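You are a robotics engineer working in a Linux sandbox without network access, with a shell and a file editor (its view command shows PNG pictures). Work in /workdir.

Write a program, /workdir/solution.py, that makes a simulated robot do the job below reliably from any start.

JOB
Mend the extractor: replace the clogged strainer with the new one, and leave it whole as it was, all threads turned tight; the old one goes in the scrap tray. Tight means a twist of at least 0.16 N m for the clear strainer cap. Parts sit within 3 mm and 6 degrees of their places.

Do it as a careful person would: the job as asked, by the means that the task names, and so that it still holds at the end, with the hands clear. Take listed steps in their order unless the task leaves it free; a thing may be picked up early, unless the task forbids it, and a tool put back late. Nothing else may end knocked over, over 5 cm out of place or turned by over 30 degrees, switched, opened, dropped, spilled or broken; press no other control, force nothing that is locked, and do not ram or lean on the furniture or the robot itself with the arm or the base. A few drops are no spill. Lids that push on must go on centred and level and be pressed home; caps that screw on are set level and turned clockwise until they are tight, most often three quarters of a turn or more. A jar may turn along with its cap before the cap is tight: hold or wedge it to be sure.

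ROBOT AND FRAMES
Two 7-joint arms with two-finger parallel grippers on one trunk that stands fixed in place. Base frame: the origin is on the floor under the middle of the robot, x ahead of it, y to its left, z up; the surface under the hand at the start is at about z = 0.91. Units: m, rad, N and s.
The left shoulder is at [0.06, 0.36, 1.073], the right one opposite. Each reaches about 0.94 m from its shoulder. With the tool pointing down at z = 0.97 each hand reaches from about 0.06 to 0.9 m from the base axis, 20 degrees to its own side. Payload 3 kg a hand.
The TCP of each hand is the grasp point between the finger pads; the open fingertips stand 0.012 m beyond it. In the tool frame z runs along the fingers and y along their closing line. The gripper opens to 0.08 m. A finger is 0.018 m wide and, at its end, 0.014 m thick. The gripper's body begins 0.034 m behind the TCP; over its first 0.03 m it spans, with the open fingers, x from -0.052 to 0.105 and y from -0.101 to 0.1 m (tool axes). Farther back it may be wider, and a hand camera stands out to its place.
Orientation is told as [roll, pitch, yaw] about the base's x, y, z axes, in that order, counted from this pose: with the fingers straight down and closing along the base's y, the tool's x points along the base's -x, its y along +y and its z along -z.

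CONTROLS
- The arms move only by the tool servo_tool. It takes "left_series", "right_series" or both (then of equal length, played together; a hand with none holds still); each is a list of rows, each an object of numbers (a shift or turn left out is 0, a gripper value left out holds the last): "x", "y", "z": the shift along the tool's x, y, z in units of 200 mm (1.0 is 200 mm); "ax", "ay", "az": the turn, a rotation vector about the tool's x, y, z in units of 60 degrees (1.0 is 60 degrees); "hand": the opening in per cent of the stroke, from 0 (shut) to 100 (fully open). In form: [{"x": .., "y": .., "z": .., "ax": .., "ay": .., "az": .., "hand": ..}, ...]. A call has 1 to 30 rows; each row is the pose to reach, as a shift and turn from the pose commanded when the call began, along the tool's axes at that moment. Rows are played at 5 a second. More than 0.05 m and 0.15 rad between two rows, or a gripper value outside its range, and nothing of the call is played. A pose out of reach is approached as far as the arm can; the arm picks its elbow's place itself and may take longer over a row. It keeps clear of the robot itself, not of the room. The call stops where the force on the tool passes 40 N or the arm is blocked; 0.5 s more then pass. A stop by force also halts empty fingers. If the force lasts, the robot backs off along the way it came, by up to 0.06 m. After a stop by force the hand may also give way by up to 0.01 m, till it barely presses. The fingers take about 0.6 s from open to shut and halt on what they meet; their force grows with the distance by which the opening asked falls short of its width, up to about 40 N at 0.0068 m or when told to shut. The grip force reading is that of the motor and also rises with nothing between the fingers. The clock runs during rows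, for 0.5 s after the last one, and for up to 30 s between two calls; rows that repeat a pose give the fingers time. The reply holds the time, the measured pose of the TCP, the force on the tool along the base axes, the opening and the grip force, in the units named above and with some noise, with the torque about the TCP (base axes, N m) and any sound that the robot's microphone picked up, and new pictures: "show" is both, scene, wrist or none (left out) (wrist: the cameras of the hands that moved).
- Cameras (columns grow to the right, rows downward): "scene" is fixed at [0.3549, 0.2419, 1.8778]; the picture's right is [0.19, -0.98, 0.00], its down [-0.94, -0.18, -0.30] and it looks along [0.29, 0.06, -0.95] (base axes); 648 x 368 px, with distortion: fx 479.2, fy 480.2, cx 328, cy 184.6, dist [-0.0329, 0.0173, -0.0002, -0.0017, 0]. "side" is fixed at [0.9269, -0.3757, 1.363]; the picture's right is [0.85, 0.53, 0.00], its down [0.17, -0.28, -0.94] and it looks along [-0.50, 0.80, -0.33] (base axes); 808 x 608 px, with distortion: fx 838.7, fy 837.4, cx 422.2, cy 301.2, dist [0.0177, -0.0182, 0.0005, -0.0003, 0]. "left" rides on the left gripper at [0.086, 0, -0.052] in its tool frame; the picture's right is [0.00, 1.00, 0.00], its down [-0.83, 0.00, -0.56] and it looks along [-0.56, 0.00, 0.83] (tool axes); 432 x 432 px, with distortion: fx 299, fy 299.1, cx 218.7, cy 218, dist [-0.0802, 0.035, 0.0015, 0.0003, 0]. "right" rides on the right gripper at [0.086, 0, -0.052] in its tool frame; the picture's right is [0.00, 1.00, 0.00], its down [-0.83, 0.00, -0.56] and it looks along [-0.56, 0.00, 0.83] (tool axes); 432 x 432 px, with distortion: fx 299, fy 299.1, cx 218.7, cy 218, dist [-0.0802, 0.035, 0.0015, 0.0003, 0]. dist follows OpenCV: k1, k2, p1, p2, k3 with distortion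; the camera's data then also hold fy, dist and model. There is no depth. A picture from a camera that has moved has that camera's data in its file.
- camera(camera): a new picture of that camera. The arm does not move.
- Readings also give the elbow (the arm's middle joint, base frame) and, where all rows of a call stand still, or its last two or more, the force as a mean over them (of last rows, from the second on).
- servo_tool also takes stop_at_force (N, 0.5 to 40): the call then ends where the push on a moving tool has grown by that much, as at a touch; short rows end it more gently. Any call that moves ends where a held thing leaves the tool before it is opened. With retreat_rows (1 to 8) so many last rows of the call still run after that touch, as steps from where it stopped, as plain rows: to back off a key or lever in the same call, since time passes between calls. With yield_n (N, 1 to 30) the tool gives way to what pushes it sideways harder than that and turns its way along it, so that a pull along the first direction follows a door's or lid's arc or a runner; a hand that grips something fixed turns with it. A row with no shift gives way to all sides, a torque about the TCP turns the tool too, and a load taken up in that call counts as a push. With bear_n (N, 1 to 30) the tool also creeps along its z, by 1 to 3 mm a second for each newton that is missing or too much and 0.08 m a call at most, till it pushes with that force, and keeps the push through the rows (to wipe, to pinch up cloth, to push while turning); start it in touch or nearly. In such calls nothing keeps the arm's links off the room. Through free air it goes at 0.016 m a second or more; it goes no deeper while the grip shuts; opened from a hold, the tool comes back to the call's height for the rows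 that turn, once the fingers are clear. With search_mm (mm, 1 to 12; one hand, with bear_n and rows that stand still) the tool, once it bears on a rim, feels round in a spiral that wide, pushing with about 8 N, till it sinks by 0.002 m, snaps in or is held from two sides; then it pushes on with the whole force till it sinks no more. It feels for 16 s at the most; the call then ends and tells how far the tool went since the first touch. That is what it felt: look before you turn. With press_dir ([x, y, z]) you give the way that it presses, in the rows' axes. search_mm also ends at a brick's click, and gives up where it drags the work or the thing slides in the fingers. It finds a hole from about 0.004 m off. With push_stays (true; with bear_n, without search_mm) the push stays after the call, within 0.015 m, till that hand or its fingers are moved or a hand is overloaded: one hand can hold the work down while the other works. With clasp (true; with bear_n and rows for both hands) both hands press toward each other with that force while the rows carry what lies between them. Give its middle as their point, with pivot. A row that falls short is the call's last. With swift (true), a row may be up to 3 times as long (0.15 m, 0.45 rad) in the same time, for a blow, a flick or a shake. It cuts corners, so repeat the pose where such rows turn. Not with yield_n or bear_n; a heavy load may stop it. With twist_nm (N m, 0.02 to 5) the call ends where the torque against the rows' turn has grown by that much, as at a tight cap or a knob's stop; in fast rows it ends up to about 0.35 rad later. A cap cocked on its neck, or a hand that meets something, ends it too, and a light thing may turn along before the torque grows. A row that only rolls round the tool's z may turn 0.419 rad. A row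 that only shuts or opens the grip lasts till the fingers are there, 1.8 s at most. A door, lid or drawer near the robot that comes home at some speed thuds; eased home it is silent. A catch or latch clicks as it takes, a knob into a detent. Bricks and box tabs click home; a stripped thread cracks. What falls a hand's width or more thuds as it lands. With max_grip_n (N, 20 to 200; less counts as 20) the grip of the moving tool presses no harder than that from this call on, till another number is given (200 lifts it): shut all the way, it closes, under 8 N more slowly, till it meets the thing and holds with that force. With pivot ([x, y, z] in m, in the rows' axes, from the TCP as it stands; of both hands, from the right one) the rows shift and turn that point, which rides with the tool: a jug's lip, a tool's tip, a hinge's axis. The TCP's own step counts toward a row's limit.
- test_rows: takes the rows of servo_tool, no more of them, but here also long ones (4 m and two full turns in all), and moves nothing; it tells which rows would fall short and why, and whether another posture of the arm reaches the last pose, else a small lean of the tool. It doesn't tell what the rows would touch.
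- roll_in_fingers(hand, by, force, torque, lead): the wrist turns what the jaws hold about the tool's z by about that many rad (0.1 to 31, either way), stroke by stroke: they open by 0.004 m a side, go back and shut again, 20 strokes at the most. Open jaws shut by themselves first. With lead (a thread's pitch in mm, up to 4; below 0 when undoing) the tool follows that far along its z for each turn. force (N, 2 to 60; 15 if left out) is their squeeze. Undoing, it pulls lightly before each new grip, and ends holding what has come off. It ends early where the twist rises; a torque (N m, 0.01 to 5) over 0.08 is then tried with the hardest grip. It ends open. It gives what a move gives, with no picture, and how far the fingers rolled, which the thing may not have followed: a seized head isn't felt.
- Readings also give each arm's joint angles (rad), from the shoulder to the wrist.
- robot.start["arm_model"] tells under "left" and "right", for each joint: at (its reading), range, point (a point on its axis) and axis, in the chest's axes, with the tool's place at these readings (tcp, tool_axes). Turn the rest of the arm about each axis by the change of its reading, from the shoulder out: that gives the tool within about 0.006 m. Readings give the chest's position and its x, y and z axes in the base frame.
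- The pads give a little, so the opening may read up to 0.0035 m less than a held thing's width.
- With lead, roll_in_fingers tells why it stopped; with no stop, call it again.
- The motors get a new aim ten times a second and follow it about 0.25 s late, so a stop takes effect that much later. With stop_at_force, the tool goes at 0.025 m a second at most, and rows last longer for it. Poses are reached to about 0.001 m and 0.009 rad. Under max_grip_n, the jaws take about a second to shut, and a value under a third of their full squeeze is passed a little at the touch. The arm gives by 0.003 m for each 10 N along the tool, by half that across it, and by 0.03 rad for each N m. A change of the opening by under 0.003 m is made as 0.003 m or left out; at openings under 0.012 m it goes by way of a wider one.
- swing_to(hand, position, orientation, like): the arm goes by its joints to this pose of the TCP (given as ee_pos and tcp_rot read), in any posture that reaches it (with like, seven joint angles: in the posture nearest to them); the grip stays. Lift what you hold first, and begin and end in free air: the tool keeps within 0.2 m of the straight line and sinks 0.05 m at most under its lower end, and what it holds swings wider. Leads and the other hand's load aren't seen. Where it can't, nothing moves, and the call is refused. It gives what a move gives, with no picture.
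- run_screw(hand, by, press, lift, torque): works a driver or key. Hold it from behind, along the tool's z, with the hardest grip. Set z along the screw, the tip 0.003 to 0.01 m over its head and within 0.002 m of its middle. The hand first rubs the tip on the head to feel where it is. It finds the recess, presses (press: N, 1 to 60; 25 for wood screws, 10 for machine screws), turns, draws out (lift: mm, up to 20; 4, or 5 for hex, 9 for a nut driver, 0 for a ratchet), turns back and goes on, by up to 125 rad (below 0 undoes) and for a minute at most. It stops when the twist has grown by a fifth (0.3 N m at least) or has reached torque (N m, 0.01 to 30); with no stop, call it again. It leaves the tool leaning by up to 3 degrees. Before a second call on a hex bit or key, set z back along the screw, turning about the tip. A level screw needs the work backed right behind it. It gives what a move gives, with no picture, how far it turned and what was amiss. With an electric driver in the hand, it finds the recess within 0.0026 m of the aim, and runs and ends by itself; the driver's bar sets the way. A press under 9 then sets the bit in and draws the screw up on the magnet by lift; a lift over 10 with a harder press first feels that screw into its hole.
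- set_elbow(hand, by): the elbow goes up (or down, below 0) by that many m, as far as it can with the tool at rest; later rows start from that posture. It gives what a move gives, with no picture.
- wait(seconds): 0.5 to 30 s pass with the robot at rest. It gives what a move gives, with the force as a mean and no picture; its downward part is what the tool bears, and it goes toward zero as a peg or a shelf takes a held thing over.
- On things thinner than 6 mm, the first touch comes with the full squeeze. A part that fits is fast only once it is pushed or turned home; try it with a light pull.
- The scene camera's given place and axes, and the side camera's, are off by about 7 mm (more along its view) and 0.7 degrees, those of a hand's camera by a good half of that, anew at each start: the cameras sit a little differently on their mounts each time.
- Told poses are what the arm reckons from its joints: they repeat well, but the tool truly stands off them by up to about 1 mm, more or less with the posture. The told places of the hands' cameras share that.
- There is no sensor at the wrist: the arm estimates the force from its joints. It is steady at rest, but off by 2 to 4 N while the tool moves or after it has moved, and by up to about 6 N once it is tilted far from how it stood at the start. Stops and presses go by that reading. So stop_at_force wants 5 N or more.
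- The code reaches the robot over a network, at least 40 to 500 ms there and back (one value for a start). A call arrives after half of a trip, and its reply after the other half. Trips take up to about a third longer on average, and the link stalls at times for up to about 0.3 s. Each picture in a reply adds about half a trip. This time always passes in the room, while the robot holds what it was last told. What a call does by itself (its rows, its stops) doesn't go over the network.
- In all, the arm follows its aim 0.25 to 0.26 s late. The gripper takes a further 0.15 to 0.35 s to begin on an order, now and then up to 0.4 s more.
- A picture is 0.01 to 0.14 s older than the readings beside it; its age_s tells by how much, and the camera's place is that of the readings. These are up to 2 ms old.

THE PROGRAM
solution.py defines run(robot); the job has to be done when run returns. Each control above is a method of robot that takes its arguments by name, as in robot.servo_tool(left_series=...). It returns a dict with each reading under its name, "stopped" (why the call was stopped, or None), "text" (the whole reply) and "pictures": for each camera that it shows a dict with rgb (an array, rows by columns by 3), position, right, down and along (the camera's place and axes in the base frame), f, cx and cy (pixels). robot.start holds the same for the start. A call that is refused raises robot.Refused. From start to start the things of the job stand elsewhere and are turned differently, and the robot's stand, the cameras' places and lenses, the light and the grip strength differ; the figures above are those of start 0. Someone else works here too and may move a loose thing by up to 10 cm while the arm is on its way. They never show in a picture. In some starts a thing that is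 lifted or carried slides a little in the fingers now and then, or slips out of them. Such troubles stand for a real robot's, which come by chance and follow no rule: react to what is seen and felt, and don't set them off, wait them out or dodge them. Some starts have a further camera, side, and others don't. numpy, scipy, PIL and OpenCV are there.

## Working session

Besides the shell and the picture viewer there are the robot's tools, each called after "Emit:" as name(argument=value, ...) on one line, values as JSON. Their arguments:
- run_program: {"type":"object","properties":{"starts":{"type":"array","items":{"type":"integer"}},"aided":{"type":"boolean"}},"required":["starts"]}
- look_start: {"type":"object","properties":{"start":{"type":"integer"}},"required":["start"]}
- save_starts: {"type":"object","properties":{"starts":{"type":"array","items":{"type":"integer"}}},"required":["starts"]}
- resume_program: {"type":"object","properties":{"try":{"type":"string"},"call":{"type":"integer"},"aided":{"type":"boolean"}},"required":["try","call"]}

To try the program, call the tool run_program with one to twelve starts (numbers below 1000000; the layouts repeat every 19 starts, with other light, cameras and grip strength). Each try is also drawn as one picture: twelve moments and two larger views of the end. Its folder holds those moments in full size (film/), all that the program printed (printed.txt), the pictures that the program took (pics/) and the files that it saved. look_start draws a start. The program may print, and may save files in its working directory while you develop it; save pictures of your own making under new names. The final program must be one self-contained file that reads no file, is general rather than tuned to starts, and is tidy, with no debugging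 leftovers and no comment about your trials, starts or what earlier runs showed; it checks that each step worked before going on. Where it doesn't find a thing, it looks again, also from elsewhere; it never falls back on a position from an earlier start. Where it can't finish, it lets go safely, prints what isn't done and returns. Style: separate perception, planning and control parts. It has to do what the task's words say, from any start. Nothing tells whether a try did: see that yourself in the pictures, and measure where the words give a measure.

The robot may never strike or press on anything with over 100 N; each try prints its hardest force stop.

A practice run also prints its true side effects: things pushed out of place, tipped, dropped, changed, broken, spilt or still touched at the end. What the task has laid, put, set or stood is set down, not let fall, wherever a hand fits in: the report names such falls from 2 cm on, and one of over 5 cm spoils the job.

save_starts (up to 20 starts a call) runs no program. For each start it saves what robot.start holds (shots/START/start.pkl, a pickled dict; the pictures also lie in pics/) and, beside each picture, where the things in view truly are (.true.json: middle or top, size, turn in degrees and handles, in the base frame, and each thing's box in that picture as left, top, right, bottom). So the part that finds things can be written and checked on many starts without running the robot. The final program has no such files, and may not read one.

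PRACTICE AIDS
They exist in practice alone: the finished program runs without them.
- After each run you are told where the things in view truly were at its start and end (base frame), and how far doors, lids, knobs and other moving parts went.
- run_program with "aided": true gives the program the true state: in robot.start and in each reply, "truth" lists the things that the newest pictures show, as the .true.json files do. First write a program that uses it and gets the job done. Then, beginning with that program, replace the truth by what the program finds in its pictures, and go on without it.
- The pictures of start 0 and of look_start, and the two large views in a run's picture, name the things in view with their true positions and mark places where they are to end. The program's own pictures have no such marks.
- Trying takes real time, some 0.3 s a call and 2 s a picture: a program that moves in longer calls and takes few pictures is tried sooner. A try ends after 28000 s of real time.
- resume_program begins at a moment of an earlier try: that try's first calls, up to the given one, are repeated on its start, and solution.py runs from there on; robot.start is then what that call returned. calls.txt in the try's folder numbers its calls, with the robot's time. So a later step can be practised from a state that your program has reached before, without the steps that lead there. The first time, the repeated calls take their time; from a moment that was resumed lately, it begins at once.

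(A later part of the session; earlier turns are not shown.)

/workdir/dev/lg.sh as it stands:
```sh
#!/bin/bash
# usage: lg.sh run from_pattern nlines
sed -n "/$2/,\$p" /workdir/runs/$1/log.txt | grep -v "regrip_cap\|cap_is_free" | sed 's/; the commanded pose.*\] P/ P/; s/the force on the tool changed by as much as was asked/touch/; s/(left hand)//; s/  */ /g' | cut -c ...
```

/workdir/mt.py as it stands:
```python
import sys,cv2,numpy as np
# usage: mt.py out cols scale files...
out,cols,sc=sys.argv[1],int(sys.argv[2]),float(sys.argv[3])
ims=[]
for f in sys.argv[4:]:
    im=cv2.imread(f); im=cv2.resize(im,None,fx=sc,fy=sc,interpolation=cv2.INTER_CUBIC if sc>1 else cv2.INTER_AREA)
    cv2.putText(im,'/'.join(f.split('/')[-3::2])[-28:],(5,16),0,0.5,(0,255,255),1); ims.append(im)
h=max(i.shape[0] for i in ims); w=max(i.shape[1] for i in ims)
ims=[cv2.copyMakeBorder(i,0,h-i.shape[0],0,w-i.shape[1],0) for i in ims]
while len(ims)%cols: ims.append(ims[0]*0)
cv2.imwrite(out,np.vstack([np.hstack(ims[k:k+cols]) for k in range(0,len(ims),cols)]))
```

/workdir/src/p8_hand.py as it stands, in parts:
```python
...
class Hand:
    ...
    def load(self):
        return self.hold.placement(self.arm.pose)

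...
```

```bash
cd /workdir; ls runs/016_start230; head -5 runs/016_start230/calls.txt | cut -c1-300; grep -n "blocked" runs/016_start230/log.txt | cut -c1-260 | head; dev/lg.sh 016_start230 "grip new" 60 170
```

```text
calls.txt
film
film.png
log.txt
pics
printed.txt
solution.py
1 2.9 s servo_tool
2 3.1 s camera
3 7.7 s servo_tool
4 7.9 s camera
5 12.3 s servo_tool
130:1004.1   stop stopped in row 14 (left hand): the arm was blocked; the commanded pose is now the measured one [] P([0.7525 0.3946 1.0867] y0.36 p-0.10) [-1.7 -0.7  0.3]
132:1008.0   stop stopped in row 4 (left hand): the arm was blocked; the commanded pose is now the measured one [] P([0.7516 0.3945 1.087 ] y0.36 p-0.10) [-1.8 -0.4  1.1]
145:1168.1   stop stopped in row 16 (left hand): the arm was blocked (forearm on something outside); the commanded pose is now the measured one [] P([0.6257 0.3845 1.1111] y0.50 p0.00) [-1.8 -1.8  0.6]
149:1173.5   stop stopped in row 5 (left hand): the arm was blocked (forearm on something outside); the commanded pose is now the measured one [] P([0.6251 0.3822 1.1117] y0.41 p-0.00) [-0.5 -0.8  0.3]
153:1178.0   stop stopped in row 6 (left hand): the arm was blocked (forearm on something outside); the commanded pose is now the measured one [] P([0.6256 0.384  1.1123] y0.18 p-0.00) [-0.9 -1.6  0.8]
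157:1183.1   stop stopped in row 5 (left hand): the arm was blocked (forearm on something outside); the commanded pose is now the measured one [] P([0.6259 0.3842 1.1129] y0.10 p-0.01) [-1.5 -1.4  0.9]
161:1187.5   stop stopped in row 6 (left hand): the arm was blocked (forearm on something outside); the commanded pose is now the measured one [] P([0.6266 0.3858 1.1127] y-0.10 p-0.01) [-2.4 -1.4  0.5]
165:1192.8   stop stopped in row 4 (left hand): the arm was blocked (forearm on something outside); the commanded pose is now the measured one [] P([0.6273 0.3824 1.1148] y-0.18 p-0.01) [-1.4 -1.8  2. ]
 263.1 grip new strainer -> None | P([0.4828 0.3905 0.9543] y0.20 p-0.01) w 0.0267 F [-1.3 -1.8 0.8] Tz 0.09 hold 0.0000 0.0167 -0.005 foot -0.0008 (4s)
 266.6 lift -> None | P([0.4826 0.3904 0.9886] y0.20 p-0.01) w 0.0267 F [-1.2 -1.2 0.7] Tz -0.03 hold 0.0000 0.0167 -0.005 foot 0.0335 (4s)
 268.1 stop stopped in row 4 : the held thing left the tool P([0.5282 0.3907 1.0374] y0.20 p-0.00) [-1. -1.7 -0.1]
 272.2 recover -> None | P([0.5286 0.3907 1.0378] y0.20 p-0.01) w 0.0510 F [-0.6 -1.4 0.6] Tz 0.17 (3s)
 276.5 find_extractor -> Footprint(xy=array([0.6309, 0.3906]), yaw=np.float64(1.546)) (1s)
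 276.5 find_tray -> Footprint(xy=array([0.6452, 0.255 ]), yaw=np.float64(1.5730000000000002)) (0s)
 295.1 search_part new strainer -> [0: ] (22s)
 295.1 search_part new strainer -> [5: S(0.66 [0.9602 0.1787 0.9388] tilt 0 az -89) S(0.60 [0.9744 0.1771 0.9241] tilt 90 az 173)] (10s)
 334.8 search_part new strainer -> [0: ] (13s)
 359.9 search_part new strainer -> [0: ] (31s)
 386.2 find_tray -> Footprint(xy=array([0.645 , 0.2549]), yaw=np.float64(1.5730000000000002)) (0s)
 386.2 search_part new strainer -> [3: S(0.57 [0.9608 0.18 0.9379] tilt 0 az 80) S(0.56 [0.9745 0.1802 0.9238] tilt 90 az -179)] (6s)
 396.5 find_tray -> Footprint(xy=array([0.6448, 0.2548]), yaw=np.float64(1.5730000000000002)) (0s)
 396.5 search_part new strainer -> [0: ] (8s)
 406.3 find_tray -> Footprint(xy=array([0.6464, 0.2537]), yaw=np.float64(1.5730000000000002)) (0s)
 406.3 search_part new strainer -> [2: S(0.59 [0.9575 0.1787 0.9384] tilt 0 az -117) S(0.58 [0.9713 0.1762 0.9239] tilt 90 az -9)] (8s)
 417.2 find_tray -> None (0s)
 417.2 search_part new strainer -> [0: ] (6s)
 425.4 find_tray -> Footprint(xy=array([0.6446, 0.2552]), yaw=np.float64(1.5730000000000002)) (0s)
 425.4 search_part new strainer -> [4: S(0.57 [0.9587 0.1806 0.9385] tilt 0 az -158) S(0.54 [0.9723 0.1825 0.9235] tilt 90 az 7)] (5s)
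 440.5 search_part new strainer -> [0: ] (8s)
 451.0 recover -> None | P([0.8785 0.1471 1.0388] y0.30 p-0.50) w 0.0800 F [-1.4 -0.5 1.4] Tz 0.11 (5s)
 456.1 find_extractor -> Footprint(xy=array([0.6308, 0.3882]), yaw=np.float64(1.546)) (0s)
 456.1 find_tray -> Footprint(xy=array([0.6453, 0.2548]), yaw=np.float64(1.5730000000000002)) (0s)
 474.6 search_part new strainer -> [0: ] (18s)
 474.6 search_part new strainer -> [4: S(0.66 [0.9614 0.1783 0.9384] tilt 0 az 164) S(0.58 [0.5702 0.4749 0.999 ] tilt 90 az 91)] (7s)
 513.6 search_part new strainer -> [0: ] (7s)
 537.8 search_part new strainer -> [0: ] (18s)
 561.5 find_tray -> Footprint(xy=array([0.6446, 0.2548]), yaw=np.float64(1.5730000000000002)) (0s)
 561.5 search_part new strainer -> [4: S(0.58 [0.9602 0.1795 0.9386] tilt 0 az -73) S(0.56 [0.9746 0.18 0.9239] tilt 90 az -179)] (6s)
 571.9 find_tray -> Footprint(xy=array([0.6445, 0.2552]), yaw=np.float64(1.5730000000000002)) (0s)
 571.9 search_part new strainer -> [1: S(0.51 [0.9089 0.4179 0.9239] tilt 90 az 89)] (6s)
 589.1 search_part new strainer -> [0: ] (7s)
 600.6 find_tray -> Footprint(xy=array([0.6464, 0.2537]), yaw=np.float64(1.5730000000000002)) (0s)
 600.6 search_part new strainer -> [2: S(0.61 [0.9718 0.1786 0.9238] tilt 90 az -3) S(0.59 [0.9578 0.1786 0.9384] tilt 0 az -30)] (6s)
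 611.5 find_tray -> None (0s)
 611.5 search_part new strainer -> [0: ] (4s)
 619.6 find_tray -> Footprint(xy=array([0.6456, 0.2549]), yaw=np.float64(1.5730000000000002)) (0s)
 619.6 search_part new strainer -> [4: S(0.57 [0.9583 0.1801 0.9387] tilt 0 az -65) S(0.57 [0.9769 0.1827 0.9236] tilt 90 az 6)] (4s)
 626.7 recover -> None | P([0.6522 0.1417 1.1902] y-0.00 p-0.10) w 0.0800 F [-2.2 -1.6 0.4] Tz 0.18 (4s)
 630.2 find_extractor -> Footprint(xy=array([0.6311, 0.3911]), yaw=np.float64(1.609)) (0s)
 630.2 find_tray -> Footprint(xy=array([0.6453, 0.2552]), yaw=np.float64(1.5730000000000002)) (0s)
 648.6 search_part new strainer -> [0: ] (16s)
 648.6 search_part new strainer -> [4: S(0.66 [0.9614 0.1785 0.9384] tilt 0 az 128) S(0.60 [0.5701 0.475 0.9988] tilt 90 az 90)] (7s)
 685.0 search_part new strainer -> [0: ] (5s)
 705.3 search_part new strainer -> [0: ] (21s)
 732.0 find_tray -> Footprint(xy=array([0.6446, 0.2547]), yaw=np.float64(1.5730000000000002)) (0s)
 732.0 search_part new strainer -> [2: S(0.58 [0.9605 0.18 0.938 ] tilt 0 az -164) S(0.54 [0.9735 0.1808 0.9243] tilt 90 az 2)] (6s)
 742.1 find_tray -> Footprint(xy=array([0.6447, 0.2552]), yaw=np.float64(1.5730000000000002)) (0s)
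 742.1 search_part new strainer -> [1: S(0.48 [0.9093 0.4181 0.9236] tilt 90 az 89)] (6s)
 759.1 search_part new strainer -> [0: ] (8s)
 771.2 find_tray -> Footprint(xy=array([0.6449, 0.2537]), yaw=np.float64(1.5730000000000002)) (0s)
 771.2 search_part new strainer -> [2: S(0.62 [0.9573 0.1791 0.9381] tilt 0 az -59) S(0.61 [0.9713 0.1788 0.924 ] tilt 90 az -3)] (5s)
 781.2 find_tray -> None (0s)
 781.2 search_part new strainer -> [0: ] (4s)
 789.0 find_tray -> Footprint(xy=array([0.6448, 0.255 ]), yaw=np.float64(1.5730000000000002)) (0s)
 789.0 search_part new strainer -> [4: S(0.58 [0.9589 0.1801 0.9384] tilt 0 az 176) S(0.54 [0.9712 0.182 0.9239] tilt 90 az 6)] (4s)
 803.9 search_part new strainer -> [0: ] (6s)
 813.0 recover -> None | P([0.878 0.147 1.0392] y0.30 p-0.50) w 0.0800 F [-1.4 -0.9 0.6] Tz 0.09 (5s)
 818.1 find_extractor -> Footprint(xy=array([0.6306, 0.3883]), yaw=np.float64(1.555)) (0s)
```

```bash
cd /workdir; ls shots | tr '\n' ' '; ls shots/1/pics; python3 - <<'E'
import json,glob,numpy as np
for s in range(19):
    T={}
    for f in glob.glob(f'shots/{s}/pics/*.true.json')+glob.glob(f'shots/{s}/*.true.json'):
        d=json.load(open(f))
        items=d if isinstance(d,list) else d.get('things',d)
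        if s==1 and not T: print(str(d)[:1500])
        try:
            for it in items: T[it['name']]=it
        except Exception as e: pass
    if T:
        print(s,{k:np.round(v.get('middle',v.get('top')),2).tolist() for k,v in T.items()})
E
```

```text
0 1 10 11 12 13 14 15 16 17 18 19 2 3 4 5 6 7 8 9 000_left.json
000_left.png
000_left.true.json
000_right.json
000_right.png
000_right.true.json
000_scene.json
000_scene.png
000_scene.true.json
000_side.json
000_side.png
000_side.true.jsonTraceback (most recent call last):
  File "<stdin>", line 12, in <module>
    return _wrapfunc(a, 'round', decimals=decimals, out=out)
    return _wrapit(obj, method, *args, **kwds)
    result = getattr(arr, method)(*args, **kwds)
TypeError: unsupported operand type(s) for *: 'NoneType' and 'float'
```

```bash
cd /workdir; python3 -c "
import json
d=json.load(open('shots/1/pics/000_side.true.json')); print(type(d)); print(json.dumps(d)[:1800])"
```

```text
<class 'dict'>
{"time_s": 0.0, "things": [{"name": "strainer", "centre": [0.549, 0.448, 0.938], "size": [0.027, 0.027, 0.056], "yaw": 142.0, "tilt": 0, "foot_top_z": [0.91, 0.966], "box": [521, 345, 544, 396]}, {"name": "clear strainer cap", "centre": [0.68, 0.392, 1.02], "size": [0.05, 0.05, 0.05], "yaw": -90.0, "tilt": 0, "foot_top_z": [0.995, 1.045], "box": [614, 305, 668, 364]}, {"name": "clogged strainer", "centre": [0.68, 0.392, 1.013], "size": [0.027, 0.027, 0.056], "yaw": -90.0, "tilt": 0, "foot_top_z": [0.985, 1.041], "box": [627, 311, 656, 347]}, {"name": "scrap", "top": [0.587, 0.177, 0.914], "size": [0.104, 0.084], "yaw": 14.0}, {"name": "scrap tray", "centre": [0.587, 0.177, 0.922], "size": [0.11, 0.09, 0.025], "yaw": 14.0, "tilt": 0, "foot_top_z": [0.91, 0.935], "box": [426, 456, 555, 536]}, {"name": "extractor",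 "centre": [0.68, 0.435, 0.964], "size": [0.17, 0.12, 0.108], "yaw": -90.0, "tilt": 0, "foot_top_z": [0.91, 1.018], "box": [573, 302, 705, 447]}]}
```

```bash
cd /workdir; python3 mt.py v/a.png 2 0.8 shots/2/pics/000_scene.png shots/5/pics/000_scene.png shots/1/pics/000_side.png shots/2/pics/000_side.png 2>&1 | tail -2; ls shots/2/pics
```

```text
000_left.json
000_left.png
000_left.true.json
000_right.json
000_right.png
000_right.true.json
000_scene.json
000_scene.png
000_scene.true.json
000_side.json
000_side.png
000_side.true.json
```

View /workdir/v/a.png

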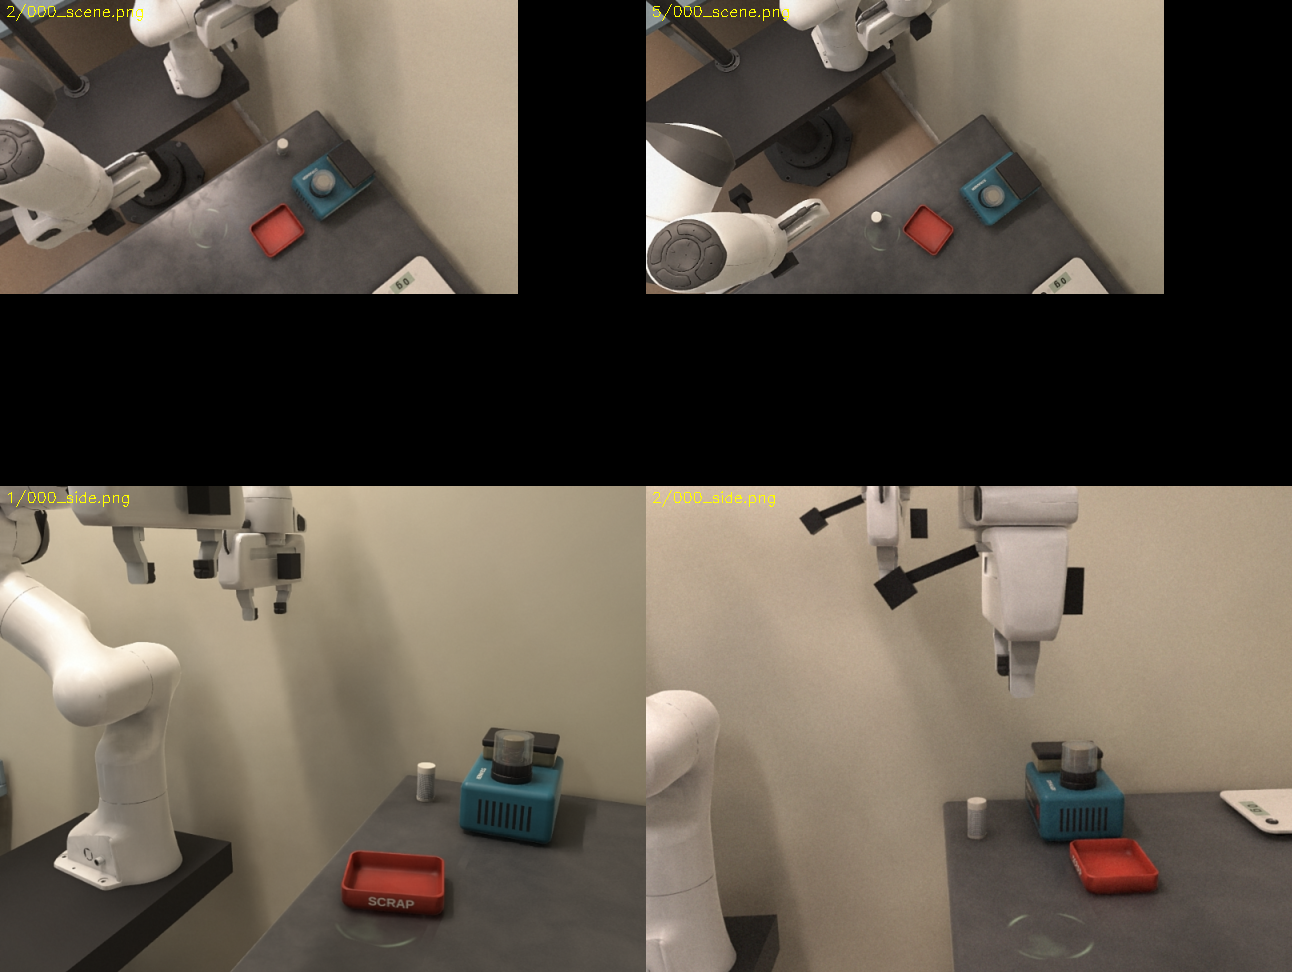

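```bash
cd /workdir; grep -n "grasps cap\|shift_by\|search_part cap\|first_reached\|left the tool\|release" runs/016_start216/log.txt | sed -n '9,40p' | sed 's/| P.*(/(/' | cut -c1-200
```

```text
68: 275.8 release  -> None (2s)
71: 275.8 grasps cap -> [67: P([0.4898 0.3808 0.9478] y0.10 p0.00) P([0.4898 0.3808 0.9478] y-0.20 p0.00)]  (2s)
72: 275.8 first_reached  -> P([0.4898 0.3808 0.9478] y0.10 p0.00) (1s)
78: 301.0   stop stopped in row 5 (left hand): the held thing left the tool; the commanded pose is now the measured one [] P([0.4927 0.381  1.0682] y0.14 p0.00) [-0.3  0.4  1.6]
82: 323.4 search_part cap -> [1: S(0.78 [0.4957 0.454  0.9339] tilt 90 az 85)]  (27s)
83: 355.3 search_part cap -> [1: S(0.77 [0.4959 0.4536 0.934 ] tilt 90 az 86)]  (28s)
84: 355.3 grasps cap -> [0: ]  (0s)
85: 355.3 first_reached  -> None (0s)
86: 355.3 grasps cap -> [0: ]  (0s)
87: 355.3 first_reached  -> None (0s)
88: 355.3 end_grasps cap -> [2: P([0.4959 0.4536 0.951 ] y-0.07 p0.00) P([0.4959 0.4536 0.951 ] y-0.07 p0.30)]  (0s)
89: 355.3 first_reached  -> P([0.4959 0.4536 0.951 ] y-0.07 p0.00) (14s)
95: 407.1 shift_by_ends cap -> None (15s)
99: 428.5 search_part cap -> [1: S(0.81 [0.4947 0.373  0.9342] tilt 90 az 85)]  (22s)
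100: 428.5 grasps cap -> [0: ]  (0s)
101: 428.5 first_reached  -> None (0s)
102: 428.5 grasps cap -> [0: ]  (0s)
103: 428.5 first_reached  -> None (0s)
104: 428.5 end_grasps cap -> [4: P([0.4947 0.373  0.9512] y-0.08 p0.00) P([0.4947 0.373  0.9512] y-0.08 p-0.30)]  (0s)
105: 428.5 first_reached  -> P([0.4947 0.373  0.9512] y-0.08 p0.00) (12s)
111: 477.9 shift_by_ends cap -> None (14s)
115: 500.1 search_part cap -> [1: S(0.81 [0.5173 0.2297 0.9339] tilt 90 az 85)]  (18s)
116: 500.1 grasps cap -> [10: P([0.5185 0.2437 0.9379] y-1.66 p-0.50) P([0.5185 0.2437 0.9379] y-1.66 p-0.20)]  (0s)
117: 500.1 first_reached  -> P([0.5185 0.2437 0.9379] y1.49 p0.60) (12s)
125: 540.1 first_reached  -> P([0.5057 0.4282 0.9553] y0.20 p-0.66) (1s)
130: 557.4 release  -> None (3s)
135: 576.4 search_part cap -> [1: S(0.83 [0.4947 0.4277 0.9339] tilt 0 az 119)]  (18s)
136: 576.4 grasps cap -> [38: P([0.4947 0.4277 0.9479] y0.00 p0.00) P([0.4947 0.4277 0.9479] y0.20 p-0.10)]  (1s)
137: 576.4 first_reached  -> P([0.4947 0.4277 0.9479] y0.00 p0.00) (9s)
157: 762.0 release  -> None (2s)
```

```bash
cd /workdir; for d in runs/013_* runs/016_*; do grep -m1 "search_part new" $d/log.txt | sed 's/.*-> //; s/tilt 0 az -\?[0-9]*//g; s/  */ /g' | cut -c1-120; done; grep -m3 "calibrate\|turn_extractor" runs/016_start215/log.txt | cut -c1-200
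```

```text
[5: S(0.87 [0.6232 0.2505 0.9389] tilt 0) S(0.60 [1.0606 0.1751 0.9387] tilt 0)] (3s)
[3: S(0.87 [0.3089 0.4809 0.9375] tilt 0) S(0.66 [0.7605 0.2787 0.9375] tilt 0)] (3s)
[3: S(0.86 [0.608 0.3382 0.9379] tilt 0) S(0.64 [1.0606 0.1741 0.9373] tilt 0)] (9s)
[4: S(0.87 [0.5973 0.3892 0.9375] tilt 0) S(0.63 [1.0564 0.1818 0.9377] tilt 0)] (5s)
[3: S(0.86 [0.6146 0.2128 0.9379] tilt 0) S(0.84 [0.6165 0.2123 0.9379] tilt 0)] (9s)
[3: S(0.87 [0.6121 0.3221 0.9387] tilt 0) S(0.66 [1.0642 0.1736 0.9385] tilt 0)] (8s)
[2: S(0.86 [0.6125 0.4422 0.9382] tilt 0) S(0.67 [1.0616 0.1805 0.9386] tilt 0)] (2s)
[3: S(0.78 [0.6932 0.1385 0.938 ] tilt 0) S(0.67 [1.063 0.1757 0.9376] tilt 0)] (2s)
[3: S(0.88 [0.568 0.2678 0.9376] ) S(0.65 [1.0107 0.2294 0.9377] )] (7s)
[2: S(0.87 [0.5222 0.3059 0.9373] ) S(0.64 [0.9563 0.1782 0.9369] )] (11s)
[3: S(0.87 [0.6282 0.3494 0.9374] ) S(0.60 [1.0585 0.1764 0.9379] )] (11s)
[3: S(0.88 [0.5637 0.3029 0.9382] ) S(0.60 [1.0125 0.2268 0.9382] )] (8s)
[2: S(0.88 [0.5151 0.2993 0.938 ] ) S(0.65 [0.9594 0.2316 0.9379] )] (8s)
[2: S(0.86 [0.615 0.2149 0.9383] ) S(0.62 [0.9602 0.1825 0.9382] )] (2s)
[2: S(0.83 [0.695 0.1414 0.9378] ) S(0.64 [1.0632 0.184 0.9376] )] (11s)
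[3: S(0.87 [0.5492 0.4498 0.9379] ) S(0.67 [1.0107 0.1806 0.9378] )] (7s)
[2: S(0.86 [0.482 0.3901 0.9386] ) S(0.67 [0.9617 0.1785 0.9382] )] (3s)
[2: S(0.81 [0.7003 0.1277 0.9387] ) S(0.58 [1.1085 0.1771 0.9384] )] (3s)
[2: S(0.88 [0.5828 0.2787 0.9379] ) S(0.67 [1.0608 0.1759 0.9379] )] (3s)
[2: S(0.83 [0.6013 0.1333 0.9391] ) S(0.65 [1.0614 0.1775 0.9387] )] (3s)
  31.0 calibrate_mount  -> [2: [ 0.0017  0.0072  0.0036 -0.0042  0.0105 -0.0059] S(0.87 [0.6804 0.4418 1.0145] tilt 0 az 0)]  (14s)
  31.0 turn_extractor  -> Footprint(xy=array([0.6804, 0.4418]), yaw=np.float64(1.56))  (0s)
```

```bash
cd /workdir; awk '$2>960 && $2<1012' runs/016_start230/calls.txt; sed -n '122,131p' runs/016_start230/log.txt | cut -c1-170; cp solution.py dev/sol_016.py
cat > solution.py <<'E'
import numpy as np
def run(robot):
    r = robot.start
    def show(tag, r): print(tag, r['left_ee_pos'], r['left_tcp_rot'], r['left_joint angles'], r['left_elbow'], r.get('stopped'))
    show('start', r)
    for k in range(3):
        r = robot.set_elbow(hand='left', by=0.1); show('up', r); print(r['text'][:300].replace('\n', ' | '))
E
```

```text
360 960.7 s servo_tool
361 961.0 s camera
362 961.4 s test_rows
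363 966.3 s servo_tool
364 966.6 s camera
365 966.9 s test_rows
366 971.3 s servo_tool
367 971.5 s camera
368 991.9 s test_rows
369 994.6 s servo_tool
370 994.9 s camera
371 1000.7 s test_rows
372 1004.1 s servo_tool
373 1006.3 s wait
374 1006.6 s test_rows
375 1008.0 s servo_tool
376 1010.2 s wait
377 1010.5 s test_rows
 873.6 search_part new strainer -> [0: ]  (7s)
 896.0 search_part new strainer -> [0: ]  (18s)
 926.8 search_part new strainer -> [0: ]  (17s)
 949.4 find_tray  -> Footprint(xy=array([0.6445, 0.2549]), yaw=np.float64(1.555))  (0s)
 949.4 search_part new strainer -> [3: S(0.57 [0.9616 0.1796 0.938 ] tilt 0 az 103) S(0.55 [0.9744 0.1803 0.9241] tilt 90 az 1)]  (6s)
 971.3 search_part new strainer -> [0: ]  (20s)
 994.6 find_tray  -> Footprint(xy=array([0.6448, 0.2553]), yaw=np.float64(1.5730000000000002))  (0s)
 994.6 search_part new strainer -> [1: S(0.49 [0.909  0.4182 0.924 ] tilt 90 az 89)]  (5s)
1004.1   stop stopped in row 14 (left hand): the arm was blocked; the commanded pose is now the measured one [] P([0.7525 0.3946 1.0867] y0.36 p-0.10) [-1.7 -0.7  0.3]
1006.3 recover  -> None | P([0.7526 0.3945 1.0866] y0.36 p-0.10) w 0.0800 F [-1.7 -0.7  0.3] Tz 0.14  (1s)
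```

Emit:
resume_program(try="016_start230", call=370)

```text
start 230: the program ran to its end; ended at 999 s after 3 calls; force stops 0; side effects: ex strainer on the floor; picture: runs/017_start230/film.png
truly, at the start (base frame, m): strainer middle [0.482, 0.391, 0.938], turned -5.0 degrees; clear strainer cap middle [0.63, 0.392, 1.02], turned -90.0 degrees; clogged strainer middle [0.63, 0.392, 1.013], turned -90.0 degrees; scrap top [0.645, 0.255, 0.914], turned -90.0 degrees; dirty beaker middle [0.78, -0.09, 0.946], turned -30.0 degrees; scrap tray middle [0.645, 0.255, 0.922], turned -90.0 degrees; extractor middle [0.63, 0.435, 0.964], turned -90.0 degrees
truly, at the end (base frame, m): strainer middle [0.079, 0.319, 0.014], turned -157.0 degrees; clear strainer cap middle [0.518, 0.295, 0.935], turned -118.0 degrees; clogged strainer middle [0.644, 0.253, 0.942], turned -85.0 degrees; scrap top [0.645, 0.255, 0.914], turned -90.0 degrees; extractor middle [0.63, 0.435, 0.964], turned -90.0 degrees; scrap tray middle [0.645, 0.255, 0.922], turned -90.0 degrees
truly, parts that move: kitchen scale tare button slides from 0 (shut) to 2 (open) mm: -0 at the start, -0 to -0 on the way, -0 at the end; top wide drawer slides from 0 (shut) to 420 (open) mm: 0 at the start, 0 to 0 on the way, 0 at the end; middle wide drawer slides from 0 (shut) to 420 (open) mm: 0 at the start, 0 to 0 on the way, 0 at the end
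start [0.508, 0.3405, 1.2307] [0.0, 0.199, 1.197] [-0.951, -0.431, 0.726, 1.958, 0.438, 1.639, 0.909] [0.061, 0.2659, 1.386] None
up [0.5082, 0.3402, 1.2307] [0.0, 0.199, 1.197] [-0.782, -0.379, 0.606, 1.963, 0.377, 1.609, 0.967] [0.0549, 0.2892, 1.392] None
clock: 996.3 | left_ee_pos: [0.5082, 0.3402, 1.2307] | left_tcp_rot: [0.0, 0.199, 1.197] | left_contact_force: [-2.1, -1.4, 0.0] | left_ft_torque: [0.04, -0.23, 0.11] | left_gripper_width: 0.08 | left_grasp_force: 0.0 | left_joint angles: [-0.782, -0.379, 0.606, 1.963, 0.377, 1.609, 0.967] | left_elbow: [0.0549, 0.
up [0.5082, 0.3404, 1.2307] [0.0, 0.199, 1.197] [-0.463, -0.323, 0.354, 1.97, 0.284, 1.573, 1.052] [0.0493, 0.322, 1.3971] None
clock: 997.7 | left_ee_pos: [0.5082, 0.3404, 1.2307] | left_tcp_rot: [0.0, 0.199, 1.197] | left_contact_force: [-1.4, -1.1, 0.5] | left_ft_torque: [0.14, -0.16, 0.06] | left_gripper_width: 0.08 | left_grasp_force: 0.1 | left_joint angles: [-0.463, -0.323, 0.354, 1.97, 0.284, 1.573, 1.052] | left_elbow: [0.0493, 0.3
up [0.5081, 0.3401, 1.2309] [0.0, 0.199, 1.197] [-0.464, -0.323, 0.354, 1.97, 0.284, 1.573, 1.052] [0.0493, 0.322, 1.3971] None
clock: 998.8 | left_ee_pos: [0.5081, 0.3401, 1.2309] | left_tcp_rot: [0.0, 0.199, 1.197] | left_contact_force: [-1.8, -1.1, 0.3] | left_ft_torque: [0.18, -0.16, 0.02] | left_gripper_width: 0.08 | left_grasp_force: 0.0 | left_joint angles: [-0.464, -0.323, 0.354, 1.97, 0.284, 1.573, 1.052] | left_elbow: [0.0493, 0.3
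```

```bash
cd /workdir; awk '$2>1160 && $2<1175' runs/016_start230/calls.txt; sed -n '133,146p' runs/016_start230/log.txt | cut -c1-150
cat > solution.py <<'E'
import numpy as np, cv2
def run(robot):
    r = robot.start
    def show(tag, r): print(tag, r['left_ee_pos'], r['left_tcp_rot'], r['left_joint angles'], r['left_elbow'], r.get('stopped'))
    show('start', r)
    for c in ('scene', 'side'):
        try: robot.camera(camera=c)
        except robot.Refused as e: print(e)
    for k in range(3):
        r = robot.set_elbow(hand='left', by=0.1); show('up', r)
E
```

```text
420 1163.9 s test_rows
421 1168.1 s servo_tool
422 1170.3 s wait
423 1170.8 s test_rows
424 1173.5 s servo_tool
1010.2 recover  -> None | P([0.7516 0.3944 1.087 ] y0.36 p-0.10) w 0.0800 F [-1.7 -0.4  1. ] Tz 0.21  (1s)
1014.5 find_extractor  -> Footprint(xy=array([0.6309, 0.3908]), yaw=np.float64(1.546))  (0s)
1014.5 find_tray  -> Footprint(xy=array([0.6452, 0.2551]), yaw=np.float64(1.5730000000000002))  (0s)
1033.0 search_part new strainer -> [0: ]  (18s)
1033.0 search_part new strainer -> [4: S(0.67 [0.9612 0.179  0.9385] tilt 0 az -6) S(0.58 [0.5701 0.4755 0.9988] tilt 90 az 90)]  (6s)
1071.7 search_part new strainer -> [0: ]  (9s)
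1096.1 search_part new strainer -> [0: ]  (20s)
1121.8 find_tray  -> Footprint(xy=array([0.6447, 0.255 ]), yaw=np.float64(1.555))  (0s)
1121.8 search_part new strainer -> [3: S(0.57 [0.9614 0.1796 0.9378] tilt 0 az -162) S(0.55 [0.9748 0.1804 0.9236] tilt 90 az 2)]  (6s)
1143.3 search_part new strainer -> [1: S(0.48 [0.6308 0.3968 1.0164] tilt 141 az -75)]  (20s)
1143.3 grasps new strainer -> [11: P([0.6281 0.407  1.0322] y-1.31 p0.00) P([0.6281 0.407  1.0322] y1.83 p0.00)]  (0s)
1143.3 first_reached  -> P([0.6281 0.407  1.0322] y-1.31 p0.00) | P([0.6245 0.3687 1.1125] y1.80 p0.00) w 0.0800 F [-0.8 -1.2  1.7] Tz 0.31  (10s)
1168.1   stop stopped in row 16 (left hand): the arm was blocked (forearm on something outside); the commanded pose is now the measured one [] P([0.62
1170.3 recover  -> None | P([0.6256 0.3845 1.1111] y0.50 p0.00) w 0.0510 F [-1.8 -1.9  0.7] Tz 0.02  (1s)
```

Emit:
resume_program(try="016_start230", call=421)

```text
start 230: the program ran to its end; ended at 1172 s after 5 calls; force stops 0; side effects: ex strainer on the floor; picture: runs/018_start230/film.png
truly, at the start (base frame, m): strainer middle [0.482, 0.391, 0.938], turned -5.0 degrees; clear strainer cap middle [0.63, 0.392, 1.02], turned -90.0 degrees; clogged strainer middle [0.63, 0.392, 1.013], turned -90.0 degrees; scrap top [0.645, 0.255, 0.914], turned -90.0 degrees; dirty beaker middle [0.78, -0.09, 0.946], turned -30.0 degrees; scrap tray middle [0.645, 0.255, 0.922], turned -90.0 degrees; extractor middle [0.63, 0.435, 0.964], turned -90.0 degrees
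truly, at the end (base frame, m): strainer middle [0.079, 0.319, 0.014], turned -157.0 degrees; clear strainer cap middle [0.518, 0.295, 0.935], turned -118.0 degrees; clogged strainer middle [0.644, 0.253, 0.942], turned -85.0 degrees; scrap top [0.645, 0.255, 0.914], turned -90.0 degrees; extractor middle [0.63, 0.435, 0.964], turned -90.0 degrees; scrap tray middle [0.645, 0.255, 0.922], turned -90.0 degrees; kitchen scale tare button middle [0.914, 0.365, 0.929], slid to -0.0 (shut 0.0, open 0.002); top wide drawer middle [0.671, 0.225, 0.752], slid to 0.0 (shut 0.0, open 0.42); medium measuring cylinder middle [0.95, 0.18, 1.01], turned -90.0 degrees; kitchen scale middle [1.0, 0.42, 0.919], turned -90.0 degrees
truly, parts that move: kitchen scale tare button slides from 0 (shut) to 2 (open) mm: -0 at the start, -0 to -0 on the way, -0 at the end; top wide drawer slides from 0 (shut) to 420 (open) mm: 0 at the start, 0 to 0 on the way, 0 at the end
start [0.6259, 0.3843, 1.1111] [0.005, 0.003, 0.503] [-1.447, 0.312, 1.529, 1.915, -0.333, 1.237, 0.696] [0.154, 0.4489, 1.3728] stopped in row 16 (left hand): the arm was blocked (forearm on something outside); the commanded pose is now the measured one
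up [0.6259, 0.3845, 1.1109] [0.003, 0.003, 0.504] [-1.421, 0.213, 1.461, 1.92, -0.229, 1.211, 0.625] [0.1521, 0.4228, 1.38] None
up [0.6261, 0.3847, 1.1109] [0.004, 0.002, 0.506] [-1.286, 0.105, 1.281, 1.923, -0.11, 1.194, 0.539] [0.1521, 0.392, 1.3849] None
up [0.6258, 0.3851, 1.1108] [0.004, 0.002, 0.506] [-1.286, 0.105, 1.283, 1.923, -0.11, 1.194, 0.541] [0.1521, 0.392, 1.3849] None
```

```bash
cd /workdir; ls runs/018_start230/pics | tail -5; python3 mt.py v/a.png 2 0.8 $(ls runs/018_start230/pics/*scene.png | tail -1) $(ls runs/018_start230/pics/*side.png | tail -1); python3 - <<'E'
import pickle
d=pickle.load(open('/workdir/shots/2/start.pkl','rb'))
for j in d['arm_model']['left'] if isinstance(d['arm_model']['left'],list) else d['arm_model']['left'].items(): print(j)
E
```

```text
477_scene.json
477_scene.png
478_side.json
478_side.png
('at', [0.05061, -0.73618, -0.09355, 2.18009, -0.0637, 1.69541, -0.02653])
('range', [[-2.86234, 2.86234], [-1.72788, 1.72788], [-2.86234, 2.86234], [0.10472, 3.03687], [-2.86234, 2.86234], [-0.57596, 3.12414], [-3.64774, 2.07694]])
('point', [[0.06, 0.36, 0.0], [0.06, 0.36, 0.0], [-0.1519, 0.3707, 0.2342], [-0.0907, 0.3754, 0.2893], [0.2798, 0.3904, 0.4187], [0.2798, 0.3904, 0.4187], [0.3677, 0.3928, 0.3117]])
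('axis', [[0.0, 0.0, -1.0], [0.0506, 0.9987, 0.0], [0.6706, -0.034, -0.741], [-0.0187, 0.9979, -0.0627], [-0.9919, -0.0264, -0.1242], [-0.0267, 0.9996, 0.0004], [0.0001, -0.0004, 1.0]])
('slides', [False, False, False, False, False, False, False])
('tcp', [0.3677, 0.3929, 0.2117])
('tool_axes', [[-1.0, -0.0002, 0.0001], [-0.0002, 1.0, 0.0004], [-0.0001, 0.0004, -1.0]])
```

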